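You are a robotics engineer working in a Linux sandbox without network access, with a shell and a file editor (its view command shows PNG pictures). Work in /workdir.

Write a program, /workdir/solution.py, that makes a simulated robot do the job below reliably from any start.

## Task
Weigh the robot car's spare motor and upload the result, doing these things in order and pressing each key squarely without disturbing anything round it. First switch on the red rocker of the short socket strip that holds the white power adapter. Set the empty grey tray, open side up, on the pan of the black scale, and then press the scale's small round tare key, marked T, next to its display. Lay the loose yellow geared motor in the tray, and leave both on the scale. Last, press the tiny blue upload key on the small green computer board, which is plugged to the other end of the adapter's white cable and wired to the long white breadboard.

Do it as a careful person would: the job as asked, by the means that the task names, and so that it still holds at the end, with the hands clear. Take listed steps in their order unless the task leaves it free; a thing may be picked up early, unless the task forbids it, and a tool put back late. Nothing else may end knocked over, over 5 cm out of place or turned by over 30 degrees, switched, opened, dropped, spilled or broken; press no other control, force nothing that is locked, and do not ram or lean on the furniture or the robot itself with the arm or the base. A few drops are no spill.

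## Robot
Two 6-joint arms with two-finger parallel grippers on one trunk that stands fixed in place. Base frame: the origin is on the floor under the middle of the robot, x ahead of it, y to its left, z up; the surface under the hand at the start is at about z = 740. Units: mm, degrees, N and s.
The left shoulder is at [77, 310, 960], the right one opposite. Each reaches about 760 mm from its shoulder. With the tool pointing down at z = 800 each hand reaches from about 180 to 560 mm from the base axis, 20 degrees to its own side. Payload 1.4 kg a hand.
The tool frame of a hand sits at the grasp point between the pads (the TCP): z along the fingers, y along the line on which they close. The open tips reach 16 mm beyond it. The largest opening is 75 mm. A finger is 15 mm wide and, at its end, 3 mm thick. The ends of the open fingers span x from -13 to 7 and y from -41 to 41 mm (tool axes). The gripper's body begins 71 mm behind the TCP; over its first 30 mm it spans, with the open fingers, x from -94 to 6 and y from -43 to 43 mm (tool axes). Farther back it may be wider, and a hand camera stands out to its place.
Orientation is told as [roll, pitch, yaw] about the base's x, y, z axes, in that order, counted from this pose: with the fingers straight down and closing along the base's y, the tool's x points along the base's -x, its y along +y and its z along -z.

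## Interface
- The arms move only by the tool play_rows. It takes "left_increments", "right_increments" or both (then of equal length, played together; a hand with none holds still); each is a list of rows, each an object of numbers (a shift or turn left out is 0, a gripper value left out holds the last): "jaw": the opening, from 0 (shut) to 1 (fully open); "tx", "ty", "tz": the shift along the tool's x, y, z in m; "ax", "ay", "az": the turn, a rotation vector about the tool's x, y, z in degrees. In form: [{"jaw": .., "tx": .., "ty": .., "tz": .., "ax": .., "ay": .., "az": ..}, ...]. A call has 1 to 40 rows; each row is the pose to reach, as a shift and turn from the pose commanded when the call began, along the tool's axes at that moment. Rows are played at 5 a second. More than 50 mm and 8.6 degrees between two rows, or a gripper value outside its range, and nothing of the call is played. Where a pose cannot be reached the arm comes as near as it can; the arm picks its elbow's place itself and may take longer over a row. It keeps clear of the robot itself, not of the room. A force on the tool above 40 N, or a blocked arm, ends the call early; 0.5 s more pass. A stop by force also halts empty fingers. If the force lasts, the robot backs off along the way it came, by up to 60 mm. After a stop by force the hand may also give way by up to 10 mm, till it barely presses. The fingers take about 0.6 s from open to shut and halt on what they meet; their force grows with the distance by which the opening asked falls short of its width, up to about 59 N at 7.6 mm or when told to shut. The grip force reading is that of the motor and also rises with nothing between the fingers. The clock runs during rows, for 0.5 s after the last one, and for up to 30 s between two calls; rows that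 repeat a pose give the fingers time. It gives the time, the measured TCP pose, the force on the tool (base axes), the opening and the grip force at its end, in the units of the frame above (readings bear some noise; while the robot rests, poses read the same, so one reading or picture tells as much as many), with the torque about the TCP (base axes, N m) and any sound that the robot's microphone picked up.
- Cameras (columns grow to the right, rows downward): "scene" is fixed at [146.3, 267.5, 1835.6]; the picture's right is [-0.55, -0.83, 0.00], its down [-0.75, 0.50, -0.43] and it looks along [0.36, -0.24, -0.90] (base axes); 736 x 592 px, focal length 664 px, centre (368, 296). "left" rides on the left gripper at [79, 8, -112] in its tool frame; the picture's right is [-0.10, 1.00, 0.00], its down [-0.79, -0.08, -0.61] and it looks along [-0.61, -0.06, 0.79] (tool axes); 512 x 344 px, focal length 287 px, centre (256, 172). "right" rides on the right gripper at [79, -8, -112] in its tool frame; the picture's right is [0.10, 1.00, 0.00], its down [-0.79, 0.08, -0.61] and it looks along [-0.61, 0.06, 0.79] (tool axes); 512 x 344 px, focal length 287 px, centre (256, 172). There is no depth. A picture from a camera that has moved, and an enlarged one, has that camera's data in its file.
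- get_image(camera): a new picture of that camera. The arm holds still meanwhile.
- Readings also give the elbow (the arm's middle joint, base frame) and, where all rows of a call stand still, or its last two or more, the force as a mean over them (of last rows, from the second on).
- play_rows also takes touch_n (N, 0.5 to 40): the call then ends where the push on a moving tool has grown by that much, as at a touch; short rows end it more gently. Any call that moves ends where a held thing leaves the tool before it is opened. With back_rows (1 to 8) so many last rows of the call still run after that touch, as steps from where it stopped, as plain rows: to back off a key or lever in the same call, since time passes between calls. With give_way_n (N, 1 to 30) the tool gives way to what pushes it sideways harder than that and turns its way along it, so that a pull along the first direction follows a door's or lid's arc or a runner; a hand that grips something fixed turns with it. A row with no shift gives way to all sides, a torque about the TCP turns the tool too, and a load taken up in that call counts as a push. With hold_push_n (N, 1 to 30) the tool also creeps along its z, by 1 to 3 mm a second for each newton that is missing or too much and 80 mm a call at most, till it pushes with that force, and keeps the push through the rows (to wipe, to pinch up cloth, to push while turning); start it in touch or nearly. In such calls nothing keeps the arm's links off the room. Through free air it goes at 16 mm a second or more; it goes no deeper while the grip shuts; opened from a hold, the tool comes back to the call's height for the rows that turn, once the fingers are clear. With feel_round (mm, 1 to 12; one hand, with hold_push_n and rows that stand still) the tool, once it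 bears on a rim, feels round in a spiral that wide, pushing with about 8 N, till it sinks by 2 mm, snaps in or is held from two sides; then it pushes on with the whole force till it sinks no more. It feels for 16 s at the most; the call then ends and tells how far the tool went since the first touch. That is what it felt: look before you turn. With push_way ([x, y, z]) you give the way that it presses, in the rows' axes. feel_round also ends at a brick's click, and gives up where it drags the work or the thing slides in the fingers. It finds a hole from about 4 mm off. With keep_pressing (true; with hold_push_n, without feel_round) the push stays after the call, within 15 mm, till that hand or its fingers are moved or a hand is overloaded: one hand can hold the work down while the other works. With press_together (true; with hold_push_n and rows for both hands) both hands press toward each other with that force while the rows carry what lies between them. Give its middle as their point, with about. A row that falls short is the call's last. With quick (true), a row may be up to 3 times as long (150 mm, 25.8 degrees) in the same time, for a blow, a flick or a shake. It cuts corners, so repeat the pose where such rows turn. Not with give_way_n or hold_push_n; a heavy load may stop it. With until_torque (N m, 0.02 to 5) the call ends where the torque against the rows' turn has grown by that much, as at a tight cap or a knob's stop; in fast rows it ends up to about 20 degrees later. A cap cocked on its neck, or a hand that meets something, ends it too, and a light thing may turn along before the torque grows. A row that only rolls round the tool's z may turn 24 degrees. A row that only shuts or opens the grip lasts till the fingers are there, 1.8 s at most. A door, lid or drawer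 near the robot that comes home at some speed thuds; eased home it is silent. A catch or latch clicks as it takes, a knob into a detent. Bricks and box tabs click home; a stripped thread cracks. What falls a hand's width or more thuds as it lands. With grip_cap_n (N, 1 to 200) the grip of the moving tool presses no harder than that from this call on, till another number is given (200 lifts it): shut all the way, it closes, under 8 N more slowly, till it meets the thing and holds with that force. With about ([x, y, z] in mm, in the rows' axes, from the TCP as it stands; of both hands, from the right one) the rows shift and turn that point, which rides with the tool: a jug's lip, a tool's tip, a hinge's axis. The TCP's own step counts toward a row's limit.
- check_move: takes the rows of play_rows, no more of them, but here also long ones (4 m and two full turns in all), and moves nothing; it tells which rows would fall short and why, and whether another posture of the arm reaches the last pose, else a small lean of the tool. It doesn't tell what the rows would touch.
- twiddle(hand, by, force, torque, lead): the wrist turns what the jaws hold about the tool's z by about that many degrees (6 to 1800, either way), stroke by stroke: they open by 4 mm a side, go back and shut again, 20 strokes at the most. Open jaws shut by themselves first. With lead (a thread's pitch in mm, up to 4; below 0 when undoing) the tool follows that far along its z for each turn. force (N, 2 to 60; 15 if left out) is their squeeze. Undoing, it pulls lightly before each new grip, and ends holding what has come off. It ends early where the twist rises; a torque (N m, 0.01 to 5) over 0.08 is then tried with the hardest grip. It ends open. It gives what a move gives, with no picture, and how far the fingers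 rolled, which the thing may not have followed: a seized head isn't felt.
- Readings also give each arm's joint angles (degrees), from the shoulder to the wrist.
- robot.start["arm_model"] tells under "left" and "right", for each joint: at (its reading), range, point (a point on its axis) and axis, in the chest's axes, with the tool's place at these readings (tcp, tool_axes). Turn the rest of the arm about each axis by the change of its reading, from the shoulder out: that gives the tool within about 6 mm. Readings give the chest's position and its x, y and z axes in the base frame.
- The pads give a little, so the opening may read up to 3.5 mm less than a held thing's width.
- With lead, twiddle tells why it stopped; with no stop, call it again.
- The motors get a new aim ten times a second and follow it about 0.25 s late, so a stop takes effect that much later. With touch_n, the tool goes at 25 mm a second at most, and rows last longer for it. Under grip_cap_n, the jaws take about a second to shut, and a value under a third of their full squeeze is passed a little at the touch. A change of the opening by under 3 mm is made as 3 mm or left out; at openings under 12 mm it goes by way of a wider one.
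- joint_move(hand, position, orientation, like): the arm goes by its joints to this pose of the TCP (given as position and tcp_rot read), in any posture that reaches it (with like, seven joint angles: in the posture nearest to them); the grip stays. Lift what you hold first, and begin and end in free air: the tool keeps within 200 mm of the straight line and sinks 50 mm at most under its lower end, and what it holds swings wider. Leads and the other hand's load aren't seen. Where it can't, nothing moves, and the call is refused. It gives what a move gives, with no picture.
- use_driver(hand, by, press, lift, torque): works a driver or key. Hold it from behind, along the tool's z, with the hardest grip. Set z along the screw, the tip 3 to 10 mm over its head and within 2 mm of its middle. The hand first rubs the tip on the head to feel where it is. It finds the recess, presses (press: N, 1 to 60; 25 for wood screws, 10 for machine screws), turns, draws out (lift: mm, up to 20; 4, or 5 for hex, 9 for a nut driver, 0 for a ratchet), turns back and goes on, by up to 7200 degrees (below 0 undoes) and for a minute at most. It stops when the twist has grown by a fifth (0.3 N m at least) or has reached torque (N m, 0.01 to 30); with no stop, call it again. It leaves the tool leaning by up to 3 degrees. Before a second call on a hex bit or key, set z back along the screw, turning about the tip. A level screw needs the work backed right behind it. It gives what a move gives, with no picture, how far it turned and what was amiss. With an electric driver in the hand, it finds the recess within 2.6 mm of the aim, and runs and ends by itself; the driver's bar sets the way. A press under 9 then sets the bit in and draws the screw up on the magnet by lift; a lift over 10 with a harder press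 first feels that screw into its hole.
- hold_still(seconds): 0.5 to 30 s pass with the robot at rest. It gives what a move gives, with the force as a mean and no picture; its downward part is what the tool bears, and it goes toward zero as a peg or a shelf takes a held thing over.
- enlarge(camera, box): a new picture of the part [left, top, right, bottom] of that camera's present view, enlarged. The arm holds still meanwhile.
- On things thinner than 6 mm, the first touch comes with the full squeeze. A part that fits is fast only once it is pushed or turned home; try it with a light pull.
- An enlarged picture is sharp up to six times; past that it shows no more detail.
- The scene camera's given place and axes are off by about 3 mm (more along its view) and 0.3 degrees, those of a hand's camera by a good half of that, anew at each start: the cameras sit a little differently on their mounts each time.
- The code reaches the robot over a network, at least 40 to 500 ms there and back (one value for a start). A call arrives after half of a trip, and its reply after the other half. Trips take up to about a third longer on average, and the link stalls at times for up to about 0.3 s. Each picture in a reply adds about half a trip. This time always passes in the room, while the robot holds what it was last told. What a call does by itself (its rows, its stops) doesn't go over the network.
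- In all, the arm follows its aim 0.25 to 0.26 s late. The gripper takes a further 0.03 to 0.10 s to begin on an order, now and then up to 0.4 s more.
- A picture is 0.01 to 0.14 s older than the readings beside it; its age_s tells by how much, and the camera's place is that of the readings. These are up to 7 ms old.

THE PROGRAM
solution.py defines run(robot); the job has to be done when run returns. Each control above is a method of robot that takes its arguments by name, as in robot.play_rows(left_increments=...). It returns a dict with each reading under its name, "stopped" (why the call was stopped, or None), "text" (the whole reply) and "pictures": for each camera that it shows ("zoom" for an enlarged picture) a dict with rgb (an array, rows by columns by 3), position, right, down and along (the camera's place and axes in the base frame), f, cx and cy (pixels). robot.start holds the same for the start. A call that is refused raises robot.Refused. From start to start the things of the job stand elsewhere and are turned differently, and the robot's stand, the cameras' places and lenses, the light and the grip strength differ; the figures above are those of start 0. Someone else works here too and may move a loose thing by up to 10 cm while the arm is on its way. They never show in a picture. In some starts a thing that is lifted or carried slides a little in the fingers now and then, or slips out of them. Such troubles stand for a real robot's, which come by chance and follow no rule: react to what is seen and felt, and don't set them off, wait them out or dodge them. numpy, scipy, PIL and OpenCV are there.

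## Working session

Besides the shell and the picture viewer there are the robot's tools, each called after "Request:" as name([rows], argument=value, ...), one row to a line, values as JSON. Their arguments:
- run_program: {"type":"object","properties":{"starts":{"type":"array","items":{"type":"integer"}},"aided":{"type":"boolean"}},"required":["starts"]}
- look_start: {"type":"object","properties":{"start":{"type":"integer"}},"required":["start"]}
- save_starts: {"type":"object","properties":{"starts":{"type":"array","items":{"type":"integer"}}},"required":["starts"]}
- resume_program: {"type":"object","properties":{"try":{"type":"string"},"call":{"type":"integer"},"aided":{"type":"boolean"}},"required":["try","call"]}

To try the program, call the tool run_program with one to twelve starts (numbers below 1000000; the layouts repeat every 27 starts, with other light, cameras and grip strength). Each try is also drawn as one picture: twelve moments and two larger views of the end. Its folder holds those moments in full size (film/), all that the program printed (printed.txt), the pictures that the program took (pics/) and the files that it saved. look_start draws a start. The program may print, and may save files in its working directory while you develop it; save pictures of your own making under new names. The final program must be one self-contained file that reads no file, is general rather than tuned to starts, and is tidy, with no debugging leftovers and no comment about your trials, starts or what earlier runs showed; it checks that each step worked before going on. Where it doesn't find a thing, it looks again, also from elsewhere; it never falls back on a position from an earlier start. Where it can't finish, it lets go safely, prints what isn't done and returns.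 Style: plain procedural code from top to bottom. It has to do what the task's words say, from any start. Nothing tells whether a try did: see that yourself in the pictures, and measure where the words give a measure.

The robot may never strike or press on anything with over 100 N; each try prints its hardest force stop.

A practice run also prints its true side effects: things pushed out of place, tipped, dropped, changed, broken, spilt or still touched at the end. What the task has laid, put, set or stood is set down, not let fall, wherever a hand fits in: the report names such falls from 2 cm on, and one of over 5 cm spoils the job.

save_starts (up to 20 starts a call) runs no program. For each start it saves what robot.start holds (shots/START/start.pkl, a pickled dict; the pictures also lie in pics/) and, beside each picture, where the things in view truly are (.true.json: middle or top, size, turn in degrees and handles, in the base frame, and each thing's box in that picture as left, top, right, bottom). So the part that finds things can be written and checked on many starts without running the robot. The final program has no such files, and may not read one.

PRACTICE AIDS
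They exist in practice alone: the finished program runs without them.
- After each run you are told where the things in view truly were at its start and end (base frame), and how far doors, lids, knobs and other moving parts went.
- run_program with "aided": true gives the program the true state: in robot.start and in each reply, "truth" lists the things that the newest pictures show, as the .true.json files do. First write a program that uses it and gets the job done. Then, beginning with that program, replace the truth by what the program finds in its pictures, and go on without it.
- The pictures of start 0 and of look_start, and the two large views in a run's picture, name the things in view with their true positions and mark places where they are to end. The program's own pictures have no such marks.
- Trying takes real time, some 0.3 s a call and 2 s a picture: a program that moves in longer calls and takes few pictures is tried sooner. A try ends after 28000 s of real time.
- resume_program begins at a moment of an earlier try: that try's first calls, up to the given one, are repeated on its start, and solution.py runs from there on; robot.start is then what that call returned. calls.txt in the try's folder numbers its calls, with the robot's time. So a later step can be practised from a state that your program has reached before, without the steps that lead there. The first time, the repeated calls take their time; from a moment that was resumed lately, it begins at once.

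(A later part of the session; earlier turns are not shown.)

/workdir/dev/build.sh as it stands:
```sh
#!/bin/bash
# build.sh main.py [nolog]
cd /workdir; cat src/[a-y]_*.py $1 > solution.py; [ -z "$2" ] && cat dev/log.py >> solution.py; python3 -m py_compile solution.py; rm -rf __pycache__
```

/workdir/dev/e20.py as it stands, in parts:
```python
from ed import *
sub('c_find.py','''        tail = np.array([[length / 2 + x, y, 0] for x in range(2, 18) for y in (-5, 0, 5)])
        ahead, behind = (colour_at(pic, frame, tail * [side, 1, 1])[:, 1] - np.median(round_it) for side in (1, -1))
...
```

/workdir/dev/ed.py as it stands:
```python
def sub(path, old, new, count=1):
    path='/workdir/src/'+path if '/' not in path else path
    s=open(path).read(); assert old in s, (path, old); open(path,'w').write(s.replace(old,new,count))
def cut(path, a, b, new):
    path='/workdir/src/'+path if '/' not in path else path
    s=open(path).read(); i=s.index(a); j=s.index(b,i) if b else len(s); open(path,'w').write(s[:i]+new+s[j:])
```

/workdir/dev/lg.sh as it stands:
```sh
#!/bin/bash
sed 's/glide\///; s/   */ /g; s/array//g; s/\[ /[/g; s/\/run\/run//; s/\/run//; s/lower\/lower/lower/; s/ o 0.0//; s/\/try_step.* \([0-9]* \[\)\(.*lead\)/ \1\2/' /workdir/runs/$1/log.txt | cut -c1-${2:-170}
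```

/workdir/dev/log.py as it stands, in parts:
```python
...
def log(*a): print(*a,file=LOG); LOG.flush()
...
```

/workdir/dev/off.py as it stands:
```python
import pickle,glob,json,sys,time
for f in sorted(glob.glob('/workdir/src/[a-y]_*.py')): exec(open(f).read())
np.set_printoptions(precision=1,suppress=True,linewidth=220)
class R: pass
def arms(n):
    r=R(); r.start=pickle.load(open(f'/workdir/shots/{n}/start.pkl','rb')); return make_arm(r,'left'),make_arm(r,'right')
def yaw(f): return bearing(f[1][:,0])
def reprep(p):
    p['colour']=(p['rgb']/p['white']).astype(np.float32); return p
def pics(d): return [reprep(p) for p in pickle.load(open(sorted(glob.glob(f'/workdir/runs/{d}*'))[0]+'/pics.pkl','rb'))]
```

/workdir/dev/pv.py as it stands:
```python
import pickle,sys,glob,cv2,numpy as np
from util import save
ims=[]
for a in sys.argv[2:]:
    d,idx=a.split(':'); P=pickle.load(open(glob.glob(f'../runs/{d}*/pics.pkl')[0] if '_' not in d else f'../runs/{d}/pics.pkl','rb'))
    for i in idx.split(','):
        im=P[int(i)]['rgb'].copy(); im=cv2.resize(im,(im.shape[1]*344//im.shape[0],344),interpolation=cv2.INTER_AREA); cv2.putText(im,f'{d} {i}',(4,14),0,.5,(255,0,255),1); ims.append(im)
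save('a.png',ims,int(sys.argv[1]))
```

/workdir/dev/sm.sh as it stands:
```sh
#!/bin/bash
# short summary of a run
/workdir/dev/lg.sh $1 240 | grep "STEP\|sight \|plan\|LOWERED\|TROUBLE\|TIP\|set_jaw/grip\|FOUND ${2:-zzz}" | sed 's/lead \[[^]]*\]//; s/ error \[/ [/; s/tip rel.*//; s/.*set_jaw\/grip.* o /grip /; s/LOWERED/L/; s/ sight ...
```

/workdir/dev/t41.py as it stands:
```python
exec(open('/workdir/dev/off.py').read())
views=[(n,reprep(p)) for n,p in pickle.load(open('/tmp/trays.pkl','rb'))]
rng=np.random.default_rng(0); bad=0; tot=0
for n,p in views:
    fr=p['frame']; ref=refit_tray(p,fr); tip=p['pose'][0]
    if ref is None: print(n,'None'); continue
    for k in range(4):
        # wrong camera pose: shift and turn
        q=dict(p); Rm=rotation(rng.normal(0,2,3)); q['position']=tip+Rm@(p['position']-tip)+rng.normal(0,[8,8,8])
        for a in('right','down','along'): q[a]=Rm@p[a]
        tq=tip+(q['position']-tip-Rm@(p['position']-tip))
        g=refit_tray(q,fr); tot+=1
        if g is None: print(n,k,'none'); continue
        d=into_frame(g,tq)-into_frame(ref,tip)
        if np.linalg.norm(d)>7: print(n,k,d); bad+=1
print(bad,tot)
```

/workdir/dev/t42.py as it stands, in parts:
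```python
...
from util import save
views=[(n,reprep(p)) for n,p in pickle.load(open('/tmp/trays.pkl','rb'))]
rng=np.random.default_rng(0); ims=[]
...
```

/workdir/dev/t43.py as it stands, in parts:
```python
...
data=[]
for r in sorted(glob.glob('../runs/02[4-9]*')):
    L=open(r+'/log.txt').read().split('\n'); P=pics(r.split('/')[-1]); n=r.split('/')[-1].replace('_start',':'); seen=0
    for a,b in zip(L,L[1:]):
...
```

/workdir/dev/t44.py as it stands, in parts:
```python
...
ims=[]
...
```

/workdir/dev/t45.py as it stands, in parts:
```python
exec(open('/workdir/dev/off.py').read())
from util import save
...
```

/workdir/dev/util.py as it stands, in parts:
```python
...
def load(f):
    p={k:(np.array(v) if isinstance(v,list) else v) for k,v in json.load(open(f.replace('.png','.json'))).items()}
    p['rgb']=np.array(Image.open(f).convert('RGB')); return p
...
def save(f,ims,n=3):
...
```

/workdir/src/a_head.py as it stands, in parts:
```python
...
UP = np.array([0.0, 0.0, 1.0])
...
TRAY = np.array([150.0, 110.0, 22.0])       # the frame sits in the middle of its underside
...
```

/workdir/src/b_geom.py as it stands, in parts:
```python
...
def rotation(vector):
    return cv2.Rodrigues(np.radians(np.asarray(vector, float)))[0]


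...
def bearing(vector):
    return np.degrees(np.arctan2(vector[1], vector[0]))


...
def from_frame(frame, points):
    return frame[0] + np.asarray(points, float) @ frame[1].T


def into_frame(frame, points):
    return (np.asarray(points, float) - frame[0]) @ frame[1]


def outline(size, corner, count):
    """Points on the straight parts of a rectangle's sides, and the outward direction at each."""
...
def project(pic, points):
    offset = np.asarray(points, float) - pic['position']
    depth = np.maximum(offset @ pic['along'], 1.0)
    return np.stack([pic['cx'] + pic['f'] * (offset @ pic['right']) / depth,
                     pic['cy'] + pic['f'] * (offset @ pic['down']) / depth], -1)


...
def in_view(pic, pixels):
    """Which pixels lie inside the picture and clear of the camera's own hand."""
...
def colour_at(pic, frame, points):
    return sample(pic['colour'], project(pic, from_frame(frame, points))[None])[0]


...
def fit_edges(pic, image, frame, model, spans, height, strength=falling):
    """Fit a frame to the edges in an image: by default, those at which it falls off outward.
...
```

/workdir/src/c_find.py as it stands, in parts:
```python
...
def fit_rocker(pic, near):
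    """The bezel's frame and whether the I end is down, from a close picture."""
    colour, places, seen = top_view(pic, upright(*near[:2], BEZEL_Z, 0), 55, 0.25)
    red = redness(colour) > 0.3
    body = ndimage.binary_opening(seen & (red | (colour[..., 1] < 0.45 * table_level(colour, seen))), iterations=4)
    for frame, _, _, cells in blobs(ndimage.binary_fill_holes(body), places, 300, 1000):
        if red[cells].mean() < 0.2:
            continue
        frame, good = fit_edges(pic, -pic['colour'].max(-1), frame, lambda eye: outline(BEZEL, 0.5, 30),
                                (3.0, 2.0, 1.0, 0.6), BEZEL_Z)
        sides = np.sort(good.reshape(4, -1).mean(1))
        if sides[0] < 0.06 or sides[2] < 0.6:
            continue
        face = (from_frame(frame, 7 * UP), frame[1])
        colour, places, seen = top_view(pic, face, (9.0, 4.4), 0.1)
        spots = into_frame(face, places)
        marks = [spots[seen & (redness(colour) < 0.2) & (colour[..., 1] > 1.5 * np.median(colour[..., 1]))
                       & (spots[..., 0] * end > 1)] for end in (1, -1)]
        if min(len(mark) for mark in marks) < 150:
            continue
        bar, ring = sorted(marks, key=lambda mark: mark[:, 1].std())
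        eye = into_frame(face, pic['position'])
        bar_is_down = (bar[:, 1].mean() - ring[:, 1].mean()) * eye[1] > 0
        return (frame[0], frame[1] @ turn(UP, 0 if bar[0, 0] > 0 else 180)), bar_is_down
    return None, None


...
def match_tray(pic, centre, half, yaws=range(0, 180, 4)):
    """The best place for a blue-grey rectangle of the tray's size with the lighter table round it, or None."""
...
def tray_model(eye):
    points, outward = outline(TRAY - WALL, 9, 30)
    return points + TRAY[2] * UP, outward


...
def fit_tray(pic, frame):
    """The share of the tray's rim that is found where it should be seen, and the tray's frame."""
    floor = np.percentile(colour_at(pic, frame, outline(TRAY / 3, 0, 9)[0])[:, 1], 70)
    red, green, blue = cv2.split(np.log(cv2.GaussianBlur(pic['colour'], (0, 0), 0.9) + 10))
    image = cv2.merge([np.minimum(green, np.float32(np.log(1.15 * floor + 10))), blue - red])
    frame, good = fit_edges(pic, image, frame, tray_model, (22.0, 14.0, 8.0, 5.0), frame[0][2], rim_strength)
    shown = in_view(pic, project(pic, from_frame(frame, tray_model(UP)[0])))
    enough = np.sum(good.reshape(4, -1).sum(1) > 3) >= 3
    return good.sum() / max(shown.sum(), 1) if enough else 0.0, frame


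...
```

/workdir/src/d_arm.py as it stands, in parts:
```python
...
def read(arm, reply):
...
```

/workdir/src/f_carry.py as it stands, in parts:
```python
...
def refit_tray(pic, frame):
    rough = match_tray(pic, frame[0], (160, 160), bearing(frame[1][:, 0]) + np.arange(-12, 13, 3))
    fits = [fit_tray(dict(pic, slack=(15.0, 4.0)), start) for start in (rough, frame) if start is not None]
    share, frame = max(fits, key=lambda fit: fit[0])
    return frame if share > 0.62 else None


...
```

```bash
cd /workdir/dev && cat > t46.py <<'EOF'
exec(open('/workdir/dev/off.py').read())
views=[(n,reprep(p)) for n,p in pickle.load(open('/tmp/trays.pkl','rb'))]
def fit(pic,frame,spans):
    floor = np.percentile(colour_at(pic, frame, outline(TRAY / 3, 0, 9)[0])[:, 1], 70)
    red, green, blue = cv2.split(np.log(cv2.GaussianBlur(pic['colour'], (0, 0), 0.9) + 10))
    image = cv2.merge([np.minimum(green, np.float32(np.log(1.15 * floor + 10))), blue - red])
    frame, good = fit_edges(dict(pic,slack=(15.,4.)), image, frame, tray_model, spans, frame[0][2], rim_strength)
    shown = in_view(pic, project(pic, from_frame(frame, tray_model(UP)[0])))
    g,s=good.reshape(4,-1).sum(1),shown.reshape(4,-1).sum(1)
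    return (((g+4)/(s+4)).min() if (g>3).sum()>=3 else 0),frame,g,s
for spans in ((22.,14.,8.,5.),(30.,22.,14.,8.,5.)):
  rng=np.random.default_rng(0); right=[];wrong=[]; best=[]
  for n,p in views:
    fr=p['frame']; ref=refit_tray(p,fr); tip=p['pose'][0]
    if ref is None: continue
    for k in range(4):
        q=dict(p); w=rng.normal(0,2,3); Rm=rotation(w); s=rng.normal(0,[8,8,8]); q['position']=tip+Rm@(p['position']-tip)+s
        for a in('right','down','along'): q[a]=Rm@p[a]
        rough=match_tray(q, fr[0], (160, 160), bearing(fr[1][:, 0]) + np.arange(-12, 13, 3)); res=[]
        for st in (rough,fr):
            if st is None: continue
            sc,g,gg,ss=fit(q,st,spans); ok=np.linalg.norm(into_frame(g,tip+s)-into_frame(ref,tip))<9
            (right if ok else wrong).append(sc); res.append((sc,ok))
            if (not ok and sc>0.45) or (ok and 0<sc<0.45): print(n,k,ok,'%.2f'%sc,gg,ss)
        best.append(max(res))
  print(spans,len(right),len(wrong),np.percentile(right,[1,5,20,50])*100,np.sort(wrong)[-5:]*100,'accepted right',sum(s>.45 and o for s,o in best),'wrong',sum(s>.45 and not o for s,o in best),len(best))
EOF
python3 t46.py
```

```text
025:14:13 0 True 0.15 [15  0 13 27] [30 23 14 27]
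025:14:13 2 False 0.58 [15  9 10  0] [29 13 20  2]
025:14:13 3 True 0.34 [15 16 13  6] [26 19 15 25]
025:28:11 3 False 0.47 [12 30 10 30] [30 30 11 30]
025:28:13 0 True 0.42 [17 30 22  1] [20 30 22  8]
025:28:13 0 True 0.42 [17 30 22  1] [20 30 22  8]
025:28:13 1 True 0.36 [17 30 22  0] [20 30 22  7]
025:28:13 1 True 0.33 [17 30 22  0] [20 30 22  8]
025:28:13 2 True 0.31 [17 30 22  0] [20 30 22  9]
025:28:13 2 True 0.31 [17 30 22  0] [20 30 22  9]
025:28:13 3 True 0.42 [17 30 22  1] [20 30 22  8]
026:10:12 0 True 0.24 [30  0 11 20] [30 13 12 22]
026:12:13 0 True 0.30 [13 30 19  2] [17 30 19 16]
026:12:13 0 True 0.30 [13 30 19  2] [17 30 19 16]
026:12:13 1 True 0.40 [13 30 19  4] [17 30 19 16]
026:12:13 1 True 0.40 [13 30 19  4] [17 30 19 16]
026:12:13 3 True 0.40 [13 30 19  4] [17 30 19 16]
026:15:12 0 True 0.33 [14 30 19  2] [18 30 20 14]
026:15:12 0 True 0.33 [14 30 19  2] [18 30 20 14]
026:15:12 2 True 0.44 [14 30 19  4] [18 30 20 14]
026:15:12 2 True 0.39 [14 30 19  3] [18 30 20 14]
026:15:12 3 True 0.44 [14 30 19  4] [18 30 20 14]
026:15:12 3 True 0.44 [14 30 19  4] [18 30 20 14]
026:5:12 2 False 0.65 [18 30 14 30] [30 30 15 30]
026:5:12 3 False 0.74 [25 21 14 30] [30 30 14 30]
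026:5:14 0 True 0.36 [13 30 22  0] [16 30 22  7]
026:5:14 0 True 0.36 [13 30 22  0] [16 30 22  7]
026:5:14 1 True 0.44 [13 30 22  0] [16 30 22  5]
026:5:14 1 True 0.44 [13 30 22  0] [16 30 22  5]
026:5:14 2 True 0.36 [13 30 22  0] [16 30 22  7]
026:5:14 2 True 0.36 [13 30 22  0] [16 30 22  7]
026:5:14 3 True 0.36 [13 30 22  0] [16 30 22  7]
026:5:14 3 True 0.36 [13 30 22  0] [16 30 22  7]
027:17:13 0 True 0.38 [14 30 19  4] [18 30 20 17]
027:17:13 0 True 0.38 [14 30 19  4] [18 30 20 17]
027:17:13 1 True 0.38 [14 30 19  4] [18 30 20 17]
027:18:13 2 True 0.40 [ 0  5 29 29] [ 6  7 29 30]
027:18:13 2 True 0.40 [ 0  5 29 29] [ 6  7 30 30]
027:19:13 2 True 0.40 [11 30 21  0] [14 30 22  6]
027:19:13 2 True 0.40 [11 30 21  0] [14 30 22  6]
029:0:13 0 True 0.25 [ 0  5 30 29] [12  7 30 30]
029:0:13 0 True 0.25 [ 0  5 30 29] [12  7 30 30]
029:0:13 2 True 0.29 [ 0  6 30 29] [10  7 30 30]
029:0:13 2 True 0.31 [ 0  6 30 29] [ 9  7 30 30]
(22.0, 14.0, 8.0, 5.0) 461 39 [29.4 38.1 65.4 92.3] [44.4 47.1 57.6 64.7 73.5] accepted right 220 wrong 1 252
025:14:13 0 True 0.15 [15  0 13 27] [30 23 14 27]
025:28:13 0 True 0.42 [17 30 22  1] [20 30 22  8]
025:28:13 0 True 0.42 [17 30 22  1] [20 30 22  8]
025:28:13 1 True 0.33 [17 30 22  0] [20 30 22  8]
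025:28:13 1 True 0.33 [17 30 22  0] [20 30 22  8]
025:28:13 2 True 0.31 [17 30 22  0] [20 30 22  9]
025:28:13 2 True 0.31 [17 30 22  0] [20 30 22  9]
025:28:13 3 True 0.42 [17 30 22  1] [20 30 22  8]
026:12:13 0 True 0.30 [13 30 19  2] [17 30 19 16]
026:12:13 0 True 0.30 [13 30 19  2] [17 30 19 16]
026:12:13 1 True 0.40 [13 30 19  4] [17 30 19 16]
026:12:13 1 True 0.40 [13 30 19  4] [17 30 19 16]
026:12:13 3 True 0.40 [13 30 19  4] [17 30 19 16]
026:12:13 3 True 0.40 [13 30 19  4] [17 30 19 16]
026:15:12 0 True 0.33 [14 30 19  2] [18 30 20 14]
026:15:12 0 True 0.33 [14 30 19  2] [18 30 20 14]
026:15:12 2 True 0.44 [14 30 19  4] [18 30 20 14]
026:15:12 2 True 0.44 [14 30 19  4] [18 30 20 14]
026:15:12 3 True 0.44 [14 30 19  4] [18 30 20 14]
026:15:12 3 True 0.44 [14 30 19  4] [18 30 20 14]
026:5:14 0 True 0.36 [13 30 22  0] [16 30 22  7]
026:5:14 0 True 0.36 [13 30 22  0] [16 30 22  7]
026:5:14 1 True 0.44 [13 30 22  0] [16 30 22  5]
026:5:14 1 True 0.44 [13 30 22  0] [16 30 22  5]
026:5:14 2 True 0.36 [13 30 22  0] [16 30 22  7]
026:5:14 2 True 0.36 [13 30 22  0] [16 30 22  7]
026:5:14 3 True 0.36 [13 30 22  0] [16 30 22  7]
026:5:14 3 True 0.36 [13 30 22  0] [16 30 22  7]
027:17:13 0 True 0.38 [14 30 19  4] [18 30 20 17]
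027:17:13 0 True 0.38 [14 30 19  4] [18 30 20 17]
027:17:13 1 True 0.38 [14 30 19  4] [18 30 20 17]
027:17:13 2 True 0.43 [14 30 19  5] [18 30 20 17]
027:18:13 2 True 0.40 [ 0  5 29 29] [ 6  7 29 30]
027:18:13 2 True 0.40 [ 0  5 29 29] [ 6  7 30 30]
027:19:13 2 True 0.40 [11 30 21  0] [14 30 22  6]
027:19:13 2 True 0.40 [11 30 21  0] [14 30 22  6]
029:0:13 0 True 0.25 [ 0  5 30 29] [12  7 30 30]
029:0:13 1 True 0.36 [ 0  6 30 28] [ 7  7 30 30]
029:0:13 2 True 0.29 [ 0  6 30 29] [10  7 30 30]
029:0:13 2 True 0.29 [ 0  6 30 29] [10  7 30 30]
029:0:13 3 True 0.36 [ 0  6 30 29] [ 7  7 30 30]
(30.0, 22.0, 14.0, 8.0, 5.0) 481 19 [30.  40.  65.4 92.3] [ 0.   0.  12.1 44.4 44.4] accepted right 225 wrong 0 252
```

```bash
cd /workdir/dev && python3 - <<'EOF'
from ed import *
sub('c_find.py','tray_model, (22.0, 14.0, 8.0, 5.0), frame[0][2], rim_strength)','tray_model, (30.0, 22.0, 14.0, 8.0, 5.0), frame[0][2], rim_strength)')
EOF
python3 t41.py; cd .. && dev/build.sh src/z_run.py
```

```text
026:15:12 1 none
026:7:11 3 [  1.1 -21.3 -21.1]
027:19:13 0 none
027:23:13 0 none
028:24:40 None
028:24:41 None
028:24:42 None
029:4:13 None
029:4:14 0 none
1 252
```

Request:
run_program(starts=[4,31,58,41,45,50], aided=true)

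```text
start 4: the program ran to its end; ended at 271 s after 197 calls; force stops 0; side effects: none; picture: runs/030_start4/film.png
truly, at the start (base frame, mm): short socket rail switch middle [619.0, 235.0, 784.0], turned to -12.0 degrees (shut -12.0, open 12.0); grey recycling tray middle [351.0, -79.0, 751.0], turned 12.0 degrees; kitchen scale pan top [540.0, -52.0, 758.0], turned 0.0 degrees; kitchen scale tare button middle [595.0, -156.0, 759.0], slid to -0.0 (shut 0.0, open 2.0); geared motor middle [404.0, -240.0, 751.0], turned 82.0 degrees; grey recycling tray floor top [351.0, -79.0, 742.0], turned 12.0 degrees; marker pen middle [430.0, -340.0, 749.0], turned -70.0 degrees; kitchen scale middle [540.0, -70.0, 749.0], turned 0.0 degrees
truly, at the end (base frame, mm): short socket rail switch middle [621.0, 235.0, 784.0], turned to 12.0 degrees (shut -12.0, open 12.0); grey recycling tray middle [543.0, -54.0, 769.0], turned -1.0 degrees; kitchen scale pan top [540.0, -52.0, 758.0], turned 0.0 degrees; kitchen scale tare button middle [595.0, -156.0, 759.0], slid to -0.0 (shut 0.0, open 2.0); geared motor middle [511.0, -52.0, 773.0], turned 90.0 degrees; grey recycling tray floor top [543.0, -54.0, 760.0], turned -1.0 degrees; pliers middle [427.0, -520.0, 748.0], turned -98.0 degrees; marker pen middle [430.0, -340.0, 749.0], turned -70.0 degrees; insulating tape middle [490.0, -690.0, 749.0], turned -90.0 degrees; empty tape core middle [435.0, -755.0, 749.0], turned -90.0 degrees
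truly, parts that move: short socket rail switch turns from -12 (shut) to 12 (open) degrees: -12 at the start, -12 to 12 on the way, 12 at the end; kitchen scale tare button slides from 0 (shut) to 2 (open) mm: -0 at the start, -0 to 2 on the way, -0 at the end; upload button slides from 0 (shut) to 1 (open) mm: -0 at the start, -0 to 1 on the way, -0 at the end
The motor is weighed and the result uploaded.

start 31: the program ran to its end; ended at 283 s after 228 calls; force stops 0; side effects: none; picture: runs/030_start31/film.png
truly, at the start (base frame, mm): short socket rail switch middle [619.0, 235.0, 784.0], turned to -12.0 degrees (shut -12.0, open 12.0); grey recycling tray middle [351.0, -79.0, 751.0], turned 12.0 degrees; kitchen scale pan top [540.0, -52.0, 758.0], turned 0.0 degrees; kitchen scale tare button middle [595.0, -156.0, 759.0], slid to -0.0 (shut 0.0, open 2.0); geared motor middle [404.0, -240.0, 751.0], turned 82.0 degrees; grey recycling tray floor top [351.0, -79.0, 742.0], turned 12.0 degrees; marker pen middle [430.0, -340.0, 749.0], turned -70.0 degrees; kitchen scale middle [540.0, -70.0, 749.0], turned 0.0 degrees
truly, at the end (base frame, mm): short socket rail switch middle [621.0, 235.0, 784.0], turned to 12.0 degrees (shut -12.0, open 12.0); grey recycling tray middle [544.0, -55.0, 769.0], turned 0.0 degrees; kitchen scale pan top [540.0, -52.0, 758.0], turned 0.0 degrees; kitchen scale tare button middle [595.0, -156.0, 759.0], slid to -0.0 (shut 0.0, open 2.0); geared motor middle [514.0, -59.0, 773.0], turned 15.0 degrees; grey recycling tray floor top [544.0, -55.0, 760.0], turned 0.0 degrees; pliers middle [427.0, -520.0, 748.0], turned -98.0 degrees; marker pen middle [430.0, -340.0, 749.0], turned -70.0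 degrees; insulating tape middle [490.0, -690.0, 749.0], turned -90.0 degrees; empty tape core middle [435.0, -755.0, 749.0], turned -90.0 degrees
truly, parts that move: short socket rail switch turns from -12 (shut) to 12 (open) degrees: -12 at the start, -12 to 12 on the way, 12 at the end; kitchen scale tare button slides from 0 (shut) to 2 (open) mm: -0 at the start, -0 to 2 on the way, -0 at the end; upload button slides from 0 (shut) to 1 (open) mm: -0 at the start, -0 to 1 on the way, -0 at the end
Trouble: the right hand camera does not find a thing where it was seen
The motor is weighed and the result uploaded.

start 58: the program ran to its end; ended at 233 s after 199 calls; force stops 0; side effects: none; picture: runs/030_start58/film.png
truly, at the start (base frame, mm): short socket rail switch middle [619.0, 235.0, 784.0], turned to -12.0 degrees (shut -12.0, open 12.0); grey recycling tray middle [351.0, -79.0, 751.0], turned 12.0 degrees; kitchen scale pan top [540.0, -52.0, 758.0], turned 0.0 degrees; kitchen scale tare button middle [595.0, -156.0, 759.0], slid to -0.0 (shut 0.0, open 2.0); geared motor middle [404.0, -240.0, 751.0], turned 82.0 degrees; grey recycling tray floor top [351.0, -79.0, 742.0], turned 12.0 degrees; marker pen middle [430.0, -340.0, 749.0], turned -70.0 degrees; kitchen scale middle [540.0, -70.0, 749.0], turned 0.0 degrees; pliers middle [427.0, -520.0, 748.0], turned -98.0 degrees
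truly, at the end (base frame, mm): short socket rail switch middle [621.0, 235.0, 784.0], turned to 12.0 degrees (shut -12.0, open 12.0); grey recycling tray middle [544.0, -58.0, 769.0], turned 0.0 degrees; kitchen scale pan top [540.0, -52.0, 758.0], turned 0.0 degrees; kitchen scale tare button middle [595.0, -156.0, 759.0], slid to -0.0 (shut 0.0, open 2.0); geared motor middle [514.0, -62.0, 773.0], turned 14.0 degrees; grey recycling tray floor top [544.0, -58.0, 760.0], turned 0.0 degrees; pliers middle [427.0, -520.0, 748.0], turned -98.0 degrees; marker pen middle [430.0, -340.0, 749.0], turned -70.0 degrees; insulating tape middle [490.0, -690.0, 749.0], turned -90.0 degrees; empty tape core middle [435.0, -755.0, 749.0], turned -90.0 degrees
truly, parts that move: short socket rail switch turns from -12 (shut) to 12 (open) degrees: -12 at the start, -12 to 12 on the way, 12 at the end; kitchen scale tare button slides from 0 (shut) to 2 (open) mm: -0 at the start, -0 to 2 on the way, -0 at the end; upload button slides from 0 (shut) to 1 (open) mm: -0 at the start, -0 to 1 on the way, -0 at the end
The motor is weighed and the result uploaded.

start 41: the program ran to its end; ended at 235 s after 202 calls; force stops 0; side effects: none; picture: runs/030_start41/film.png
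truly, at the start (base frame, mm): short socket rail switch middle [619.0, 285.0, 784.0], turned to -12.0 degrees (shut -12.0, open 12.0); grey recycling tray middle [304.0, 47.0, 751.0], turned 125.0 degrees; kitchen scale pan top [540.0, -2.0, 758.0], turned 0.0 degrees; kitchen scale tare button middle [595.0, -106.0, 759.0], slid to -0.0 (shut 0.0, open 2.0); geared motor middle [223.0, -195.0, 751.0], turned 130.0 degrees; grey recycling tray floor top [304.0, 47.0, 742.0], turned 125.0 degrees; marker pen middle [430.0, -290.0, 749.0], turned -70.0 degrees; kitchen scale middle [540.0, -20.0, 749.0], turned 0.0 degrees
truly, at the end (base frame, mm): short socket rail switch middle [621.0, 285.0, 784.0], turned to 12.0 degrees (shut -12.0, open 12.0); grey recycling tray middle [534.0, 1.0, 769.0], turned 10.0 degrees; kitchen scale pan top [540.0, -2.0, 758.0], turned 0.0 degrees; kitchen scale tare button middle [595.0, -106.0, 759.0], slid to -0.0 (shut 0.0, open 2.0); geared motor middle [536.0, 2.0, 773.0], turned 14.0 degrees; grey recycling tray floor top [534.0, 1.0, 760.0], turned 10.0 degrees; pliers middle [427.0, -470.0, 748.0], turned -98.0 degrees; marker pen middle [430.0, -290.0, 749.0], turned -70.0 degrees; insulating tape middle [490.0, -640.0, 749.0], turned -90.0 degrees; empty tape core middle [435.0, -705.0, 749.0], turned -90.0 degrees
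truly, parts that move: short socket rail switch turns from -12 (shut) to 12 (open) degrees: -12 at the start, -12 to 12 on the way, 12 at the end; kitchen scale tare button slides from 0 (shut) to 2 (open) mm: -0 at the start, -0 to 2 on the way, -0 at the end; upload button slides from 0 (shut) to 1 (open) mm: -0 at the start, -0 to 1 on the way, -0 at the end
The motor is weighed and the result uploaded.

start 45: the program ran to its end; ended at 286 s after 234 calls; force stops 0; side effects: none; picture: runs/030_start45/film.png
truly, at the start (base frame, mm): short socket rail switch middle [619.0, 235.0, 784.0], turned to -12.0 degrees (shut -12.0, open 12.0); grey recycling tray middle [253.0, -84.0, 751.0], turned -41.0 degrees; kitchen scale pan top [540.0, -52.0, 758.0], turned 0.0 degrees; kitchen scale tare button middle [595.0, -156.0, 759.0], slid to -0.0 (shut 0.0, open 2.0); geared motor middle [333.0, -210.0, 751.0], turned 71.0 degrees; grey recycling tray floor top [253.0, -84.0, 742.0], turned -41.0 degrees; marker pen middle [430.0, -340.0, 749.0], turned -70.0 degrees; kitchen scale middle [540.0, -70.0, 749.0], turned 0.0 degrees; pliers middle [427.0, -520.0, 748.0], turned -98.0 degrees
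truly, at the end (base frame, mm): short socket rail switch middle [621.0, 235.0, 784.0], turned to 12.0 degrees (shut -12.0, open 12.0); grey recycling tray middle [540.0, -44.0, 769.0], turned -180.0 degrees; kitchen scale pan top [540.0, -52.0, 758.0], turned 0.0 degrees; kitchen scale tare button middle [595.0, -156.0, 759.0], slid to -0.0 (shut 0.0, open 2.0); geared motor middle [516.0, -40.0, 773.0], turned 15.0 degrees; grey recycling tray floor top [540.0, -44.0, 760.0], turned -180.0 degrees; pliers middle [427.0, -520.0, 748.0], turned -98.0 degrees; marker pen middle [430.0, -340.0, 749.0], turned -70.0 degrees; insulating tape middle [490.0, -690.0, 749.0], turned -90.0 degrees; empty tape core middle [435.0, -755.0, 749.0], turned -90.0 degrees
truly, parts that move: short socket rail switch turns from -12 (shut) to 12 (open) degrees: -12 at the start, -12 to 12 on the way, 12 at the end; kitchen scale tare button slides from 0 (shut) to 2 (open) mm: -0 at the start, -0 to 2 on the way, -0 at the end; upload button slides from 0 (shut) to 1 (open) mm: -0 at the start, -0 to 1 on the way, -0 at the end
The motor is weighed and the result uploaded.

start 50: the program ran to its end; ended at 234 s after 197 calls; force stops 0; side effects: none; picture: runs/030_start50/film.png
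truly, at the start (base frame, mm): short socket rail switch middle [619.0, 285.0, 784.0], turned to -12.0 degrees (shut -12.0, open 12.0); grey recycling tray middle [296.0, 72.0, 751.0], turned 111.0 degrees; kitchen scale pan top [540.0, -2.0, 758.0], turned 0.0 degrees; kitchen scale tare button middle [595.0, -106.0, 759.0], slid to -0.0 (shut 0.0, open 2.0); geared motor middle [372.0, -127.0, 751.0], turned 96.0 degrees; grey recycling tray floor top [296.0, 72.0, 742.0], turned 111.0 degrees; marker pen middle [430.0, -290.0, 749.0], turned -70.0 degrees; kitchen scale middle [540.0, -20.0, 749.0], turned 0.0 degrees; pliers middle [427.0, -470.0, 748.0], turned -98.0 degrees
truly, at the end (base frame, mm): short socket rail switch middle [621.0, 285.0, 784.0], turned to 12.0 degrees (shut -12.0, open 12.0); grey recycling tray middle [541.0, -7.0, 769.0], turned 20.0 degrees; kitchen scale pan top [540.0, -2.0, 758.0], turned 0.0 degrees; kitchen scale tare button middle [595.0, -106.0, 759.0], slid to -0.0 (shut 0.0, open 2.0); geared motor middle [537.0, -11.0, 773.0], turned 105.0 degrees; grey recycling tray floor top [541.0, -7.0, 760.0], turned 20.0 degrees; pliers middle [427.0, -470.0, 748.0], turned -98.0 degrees; marker pen middle [430.0, -290.0, 749.0], turned -70.0 degrees; insulating tape middle [490.0, -640.0, 749.0], turned -90.0 degrees; empty tape core middle [435.0, -705.0, 749.0], turned -90.0 degrees
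truly, parts that move: short socket rail switch turns from -12 (shut) to 12 (open) degrees: -12 at the start, -12 to 12 on the way, 12 at the end; kitchen scale tare button slides from 0 (shut) to 2 (open) mm: -0 at the start, -0 to 2 on the way, -0 at the end; upload button slides from 0 (shut) to 1 (open) mm: -0 at the start, -0 to 1 on the way, -0 at the end
The motor is weighed and the result uploaded.
```

```bash
cd /workdir/dev && ./sm.sh 030_start31 "\(motor\|tray\)" | sed 's/ \[[-0-9. ]\{22,\}\]//g'; ./sm.sh 030_start45 "\(motor\|tray\)" | sed 's/ \[[-0-9. ]\{22,\}\]//g'
```

```text
STEP power| TIP left [-1.8 0.4 18.5]|s 4.4 |s 3.9 | L True [0.6 -0.1 -5.8]| FOUND tray [352.5 -77.5 740. ] 12|
STEP tray| TIP right [1.5 -1.3 13.9]|s 11.4 |s 0.7 | plan [352.5 -77.5 740. ] 12 [-73.5 0. 6. ] y [-1. 0. 0.] z [0. 0. -1.] goal [546.3 -49.6 758. ] 0 spin -12 0.8s|s 6.4 |s 1.1 |s None |s None |s None |TROUBLE Troublethe right hand camera does not find a thing where it was seen| FOUND tray [335. -17.5 740. ] 12|
STEP tray|s 6.1 |s 0.6 | plan [335. -17.5 740. ] 12 [-73.5 0. 6. ] y [-1. 0. 0.] z [0. 0. -1.] goal [546.3 -49.6 758. ] 0 spin -12 1.1s|s 5.5 |s 2.1 |s 4.0 | L False [-0.4 0.2 0.3]|grip 2.3 | L True [-1.1 -1.5 -2. ]| FOUND tray [542.5 -52.5 758. ] 0|
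STEP tare|s 2.3 |s 0.9 | L True [-0.8 -1.4 -2. ]| FOUND tray [542.5 -52.5 758. ] 0| FOUND motor [410.7 -237.1 740. ] 171|
STEP motor| plan [410.7 -237.1 740. ] 171 [3. 0. 5.] y [-0. -1. 0.] z [0. 0. -1.] goal [520.5 -52.5 760. ] 105 spin -66 1.0s|s 4.2 | L False [-0.4 -0.8 -0.6]|grip 17.7 | L True [2.3 1.6 -0.9]| FOUND tray [547.5 -50. 758. ] 0| FOUND motor [521.2 -58. 760. ] 106|
STEP upload|s 2.1 |s 1.4 | L True [1.4 0. -1.9]| FOUND tray [547.5 -50. 758. ] 0| FOUND motor [521.4 -57.8 760. ] 107|

STEP power| TIP left [-1.6 -0.7 14.3]|s 11.2 |s 2.1 | L True [-0.2 -1.2 -3.8]| FOUND tray [250. -92.5 740. ] 140|
STEP tray| TIP right [-2.5 1.4 16.9]|s 15.9 |s 1.8 | plan [250. -92.5 740. ] 140 [-0. -53.5 6. ] y [0. 1. 0.] z [0.2 -0. -1. ] goal [536.9 -59.9 758. ] -0 spin -140 0.5s|s 6.6 |s 0.4 |s 4.9 | L False [-0.6 -0.5 -0.4]|grip 2.2 | L True [2.2 0.8 -0.1]| FOUND tray [535. -50. 758.] 0|
STEP tare|s 1.8 |s 1.7 | L True [0.5 0.2 -2.1]| FOUND tray [535. -50. 758.] 0| FOUND motor [328.3 -217.6 740. ] 162|
STEP motor| plan [328.3 -217.6 740. ] 162 [3. 0. 5.] y [-0. -1. 0.] z [0. 0. -1.] goal [513. -50. 760.] 105 spin -57 1.1s|s 8.1 |s 1.1 | L False [-3.2 -0.4 -1.8]|grip 17.6 | L True [0.3 0.8 -0.9]| FOUND tray [535. -50. 758.] 0| FOUND motor [513.2 -48.3 760. ] 107|
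STEP upload|s 10.4 |s 2.8 | L False [-4. -0.6 -6.9]| FOUND tray [535. -50. 758.] 0| FOUND motor [513.2 -48.2 760. ] 107|
STEP upload|s 0.9 |s 3.4 | L True [-1.8 -0.9 -3.5]| FOUND tray [535. -50. 758.] 0| FOUND motor [513.3 -48.2 760. ] 107|
```

View /workdir/runs/030_start45/film.png

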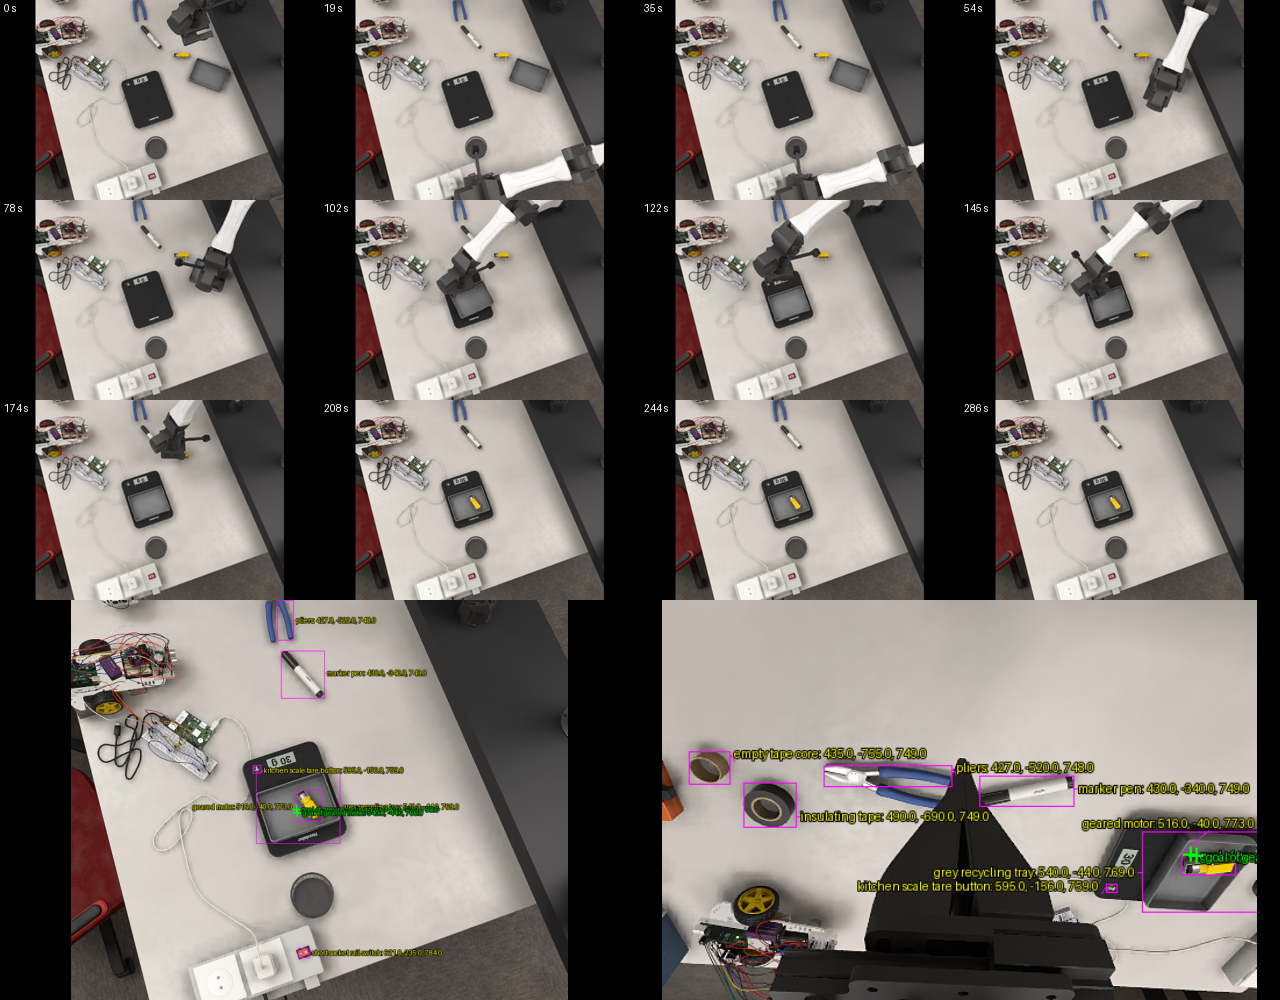

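```bash
cd /workdir/dev && ./lg.sh 030_start45 175 | awk '/STEP upload/{f++} f' | grep -v "FOUND\|scenepic" | cut -c1-170
```

```text
STEP upload
213.2 r travel [688.6 -322.7 917.2] [3. 52.3 49.8 41.1 89.6 -83.8] lead [-0.43 0.73 -1.2 1.09 -0.45 -0.44] 
215.3 r aim_at/upload 7 [712.3 -319.7 827.9] lead [0.16 1.42 -1.51 0.27 -0.2 -0.07] F [-8.5 -1.1 0.4] 
 pic 30
 sight 10.4 error [-3. -10.9 -10.7 -0.6 3.5 -1.4] tip rel [21.3 17.4 74.5]
218.3 r aim_at/upload 2 [704.9 -319.3 793. ] lead [0.09 -1.41 0.35 -1. 0.21 -0.33] F [5.7 -0.2 -0.3] 
219.6 r aim_at/upload 3 [713.3 -320.3 790.8] lead [-0.06 0.8 0.49 -0.41 0.2 -0.12] F [7.5 0.5 0.5] 
 pic 31
 sight 2.8 error [-2.1 -8.3 -10.5 -0.4 3.7 -1. ] tip rel [22.2 13. 46. ]
 lower to [700.6 -326.5 755.9] tilt 35 q [3.3 64.1 56.2 21.4 92.1 -86.3]
222.4 r swing/lower 1 [7.5 3.9 29.9] lead [-0.05 0.8 -0.07 0.33 0.4 -0.15] F [3.6 0.5 0. ] 
223.3 r swing/lower 1 [7.5 2.4 29.7] lead [-0.11 0.62 0.13 -0.54 0.48 -0.08] F [-2. -0.4 2.7] 
224.4 r swing/lower 2 [7.7 1.2 27.1] lead [-0.02 1.08 -0.51 0.48 0.39 -0.15] F [6.7 -0.1 0.5] 
225.4 r swing/lower 2 [6.2 -0.1 21.2] lead [0.05 0.89 -0.01 0.01 0.26 -0.11] F [-5.2 0. 2.5] 
226.5 r swing/lower 2 [4. 0.2 14.9] lead [-0.04 1.01 -0.42 0.32 0.08 -0.1 ] F [-4. -0.9 0.3] 
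227.7 r swing/lower 2 [2.2 -0.8 9.1] lead [0.05 0.89 -0.27 0.15 0.11 -0.16] F [-12.7 -1.1 2.2] 
228.5 r swing/lower 1 [3.6 0.4 8.5] lead [0.02 0.57 0.18 -0.32 -0.15 0.01] F [5.4 -0.2 0.6] 
229.4 r swing/lower 1 [2.7 -0.3 8. ] lead [0.04 0.6 0.1 0.36 -0.03 -0.01] F [4.8 0.8 -0.7] 
230.4 r swing/lower 2 [1.2 0.4 5.2] lead [-0.02 0.8 -0.21 0.45 0.01 -0. ] F [0.5 0. 0.9] 
231.5 r swing/lower 2 [-0.2 0.2 2.2] lead [-0.03 0.74 -0.21 0.29 -0.05 0.02] F [0.2 -0.4 1.4] 
232.6 r swing/lower 2 [-0.5 0.7 0.9] lead [-0.08 0.79 -0.19 0.3 -0.08 -0.03] F [1.6 0.3 0.6] 
233.6 r swing/lower 2 [-2.5 0.3 -1.5] lead [-0.04 0.9 -0.33 0.02 -0.02 -0.04] F [-7. -0.4 1.7] 
234.7 r swing/lower 2 [-2.8 0.2 -2.9] lead [-0.03 0.93 -0.27 0.02 -0.01 -0.04] F [-3.7 -0.1 2.5] 
235.7 r swing/lower 2 [-4. -0.6 -6.9] lead [0.03 0.68 -0.17 -0.06 -0.04 0.04] F [-13.9 -0.4 2.9] 
 LOWERED False [-4. -0.6 -6.9]
 pic 32
238.0 r press/upload 7 [3.2 0.2 16.3] lead [0.01 -0.95 -0.01 -0.2 0.01 -0.07] F [6.4 -0.3 -1.4] 
239.9 r withdraw/park 6 [3.2 1.4 57.7] lead [-0.09 -0.93 -0.74 0.73 0. -0.07] F [5.7 -1. -3.1] 
242.0 r withdraw/park 7 [4.1 -0.4 161.4] lead [-0.01 -1.28 0.42 -0.07 0.28 -0.07] F [13.4 0.2 0. ] 
243.4 r travel [266. -458. 991.8] [-30.8 5.3 90.3 85. 90.5 -31.5] lead [-0.22 -0.15 0.56 -0.96 -0.45 0.47] 
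STEP upload
248.8 r travel [689.1 -319.9 916.6] [3.2 52.8 47.3 43.8 91.7 -86.1] lead [-0.52 0.52 -0.83 0.83 0.15 -0.33] 
250.8 r aim_at/upload 7 [710.9 -322.3 825.8] lead [-0.11 0.65 0.18 -1.19 0.51 0.21] F [-11.7 -0.2 0.8] 
 pic 37
 sight 0.9 error [-2.3 -7.4 -10.6 -0.2 3.9 -0.8] tip rel [19.6 10.1 80.9]
254.3 r aim_at/upload 3 [710.8 -320.2 803.7] lead [0.16 0.82 -0.4 0.01 0.63 0.41] F [2.8 -0.6 2. ] 
255.9 r aim_at/upload 5 [709.3 -321. 785.5] lead [0.19 0.9 0.1 -0.13 0.44 0.43] F [4.4 0. 1.9] 
 pic 38
 sight 3.4 error [-3.3 -10.1 -8.6 -1. 3. -1.5] tip rel [16.3 8. 43.1]
 lower to [700.6 -326.6 755.9] tilt 33 q [3.2 65.4 53.3 25.5 92.7 -85.9]
258.9 r swing/lower 1 [8.1 1.6 30. ] lead [0.14 0.57 0.24 -0.38 0.42 0.44] F [-16.2 -1.7 1.7] 
260.0 r swing/lower 2 [6.7 1.8 24.6] lead [0.1 0.7 0.11 -0.21 0.37 0.31] F [-5. -0.8 1.8] 
261.0 r swing/lower 2 [5.7 1.4 19.6] lead [0.16 0.72 0.26 -0.22 0.45 0.19] F [-3.2 -1. 0.9] 
262.1 r swing/lower 2 [3.6 1.4 14.3] lead [0.13 0.95 -0.1 -0.06 0.39 0.2 ] F [-6.5 -0.7 0.4] 
262.9 r swing/lower 1 [3.4 0.9 13.1] lead [0.13 0.83 -0.15 -0.27 0.46 0.08] F [-6.4 -1.4 1.4] 
264.0 r swing/lower 2 [4.5 0.6 11.6] lead [0.15 0.94 0.04 0.08 0.46 0.11] F [-1.2 -0.4 1.4] 
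264.9 r swing/lower 1 [2.6 0.3 9.4] lead [0.1 0.91 -0.24 0.38 0.31 0.22] F [0.6 0. 1.4] 
265.9 r swing/lower 2 [1.6 0.1 7.3] lead [0.15 1.22 -0.52 0.52 0.43 0.19] F [0.1 -1. 1.5] 
266.8 r swing/lower 1 [3.6 0.7 4.6] lead [0.09 0.46 0.26 -0.22 0.39 0.15] F [7.8 -0.2 -0.7] 
267.7 r swing/lower 1 [-0.7 -0.2 -0.3] lead [0.14 0.46 -0.41 0.51 0.45 0.11] F [-10.7 -0.2 0.8] 
268.8 r swing/lower 2 [-1. -0.4 -1.3] lead [0.15 0.75 -0.45 0.53 0.44 0.25] F [-9.3 -0.7 2.2] 
269.9 r swing/lower 2 [-1.5 -0.3 -1.1] lead [0.14 0.87 -0.12 0.06 0.42 0. ] F [-12.2 -1.2 2. ] 
271.0 r swing/lower 2 [-1.7 0.1 -2.2] lead [0.1 0.99 -0.26 0.26 0.4 -0.03] F [-5.8 -1.3 2. ] 
272.1 r swing/lower 2 [-1.7 0.3 -2.6] lead [0.09 1.07 -0.09 0.1 0.46 0.04] F [-9.8 -1.1 3.2] 
273.2 r swing/lower 2 [-1.5 -0.1 -2.6] lead [0.12 1.26 -0.14 0.25 0.41 -0.01] F [0.4 0.2 2.4] 
274.2 r swing/lower 2 [-1.8 -0.9 -3.5] lead [0.08 1.33 -0.19 0.37 0.03 -0.05] F [-12.9 -0.3 3.3] heard: click
 LOWERED True [-1.8 -0.9 -3.5]
 pic 39
275.9 r push/press/upload 4 [-2.3 -0.7 -5.5] lead [0.02 2.25 0.88 2.23 -0.82 0.43] F [-10.8 -0.2 5.7] 
278.0 r press/upload 7 [3. 0.4 17.8] lead [-0.08 -0.86 -0.63 0.28 -0.08 -0.01] F [8. -0.2 -3.8] 
279.9 r withdraw/park 6 [2.7 -1.1 57.7] lead [0.05 -0.85 -0.98 0.62 -0.06 0.02] F [-3.7 -0.4 -2.5] 
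282.0 r withdraw/park 7 [-20.3 -0.1 160.1] lead [0.29 -1.18 -0.09 -0.02 0.34 0.38] F [0.7 0.9 -0.9] 
283.4 r travel [265.5 -460.3 993.8] [-30.8 5.2 90.3 84.8 90.5 -31.6] lead [-0.25 -0.07 0.56 -0.76 -0.52 0.55] 
```

```bash
cd /workdir/dev && python3 pv.py 3 030_start45:31,32,39
```

```text
(no output)
```

View /workdir/dev/a.png

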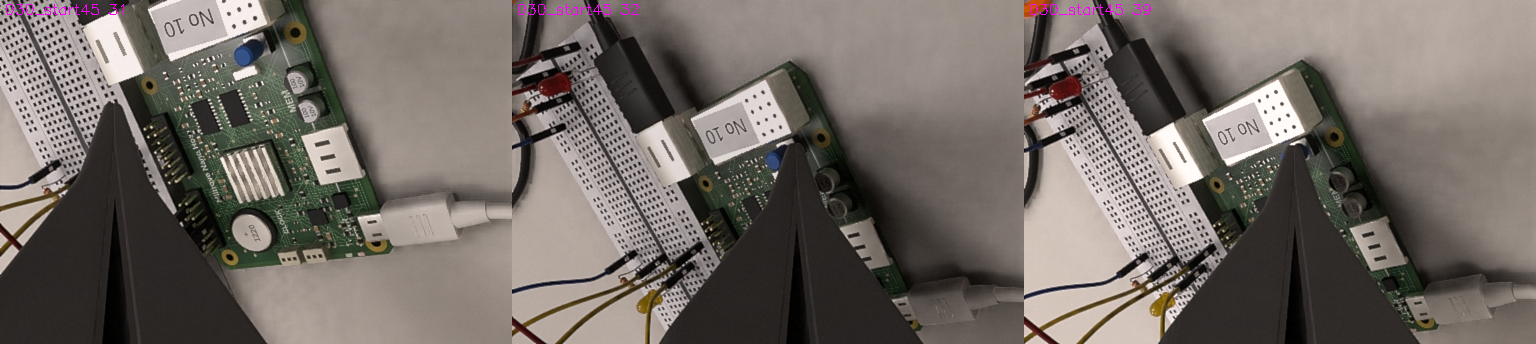

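```bash
cd /workdir/dev && cat > t47.py <<'EOF'
exec(open('/workdir/dev/off.py').read())
from util import save
step=sys.argv[1]; ims=[]
for r in sorted(g for pat in sys.argv[2:] for g in glob.glob('../runs/'+pat)):
    L=open(r+'/log.txt').read().split('\n'); P=None; cur=None
    for a,b in zip(L,L[1:]):
        if a.startswith('STEP'): cur=a.split()[1]
        if cur==step and 'LOWERED' in a and b.startswith('  pic'):
            P=P or pics(r.split('/')[-1]); p=P[int(b.split()[1])]
            u=project(p,p['pose'][0]); s=p['f']/np.linalg.norm(p['pose'][0]-p['position'])
            M=np.float32([[6/s,0,90-u[0]*6/s],[0,6/s,70-u[1]*6/s]]); im=cv2.warpAffine(p['rgb'],M,(180,130),flags=cv2.INTER_CUBIC)
            im=(255*(im/255.)**0.7).astype(np.uint8)
            cv2.putText(im,r.split('/')[-1].replace('_start',':'),(2,10),0,.35,(255,0,255),1); cv2.putText(im,' '.join(a.split()[1:]),(2,125),0,.35,(255,255,0),1); ims.append(im)
save('a.png',ims,8)
EOF
python3 t47.py upload '02[5-9]*' '03*'
```

```text
(no output)
```

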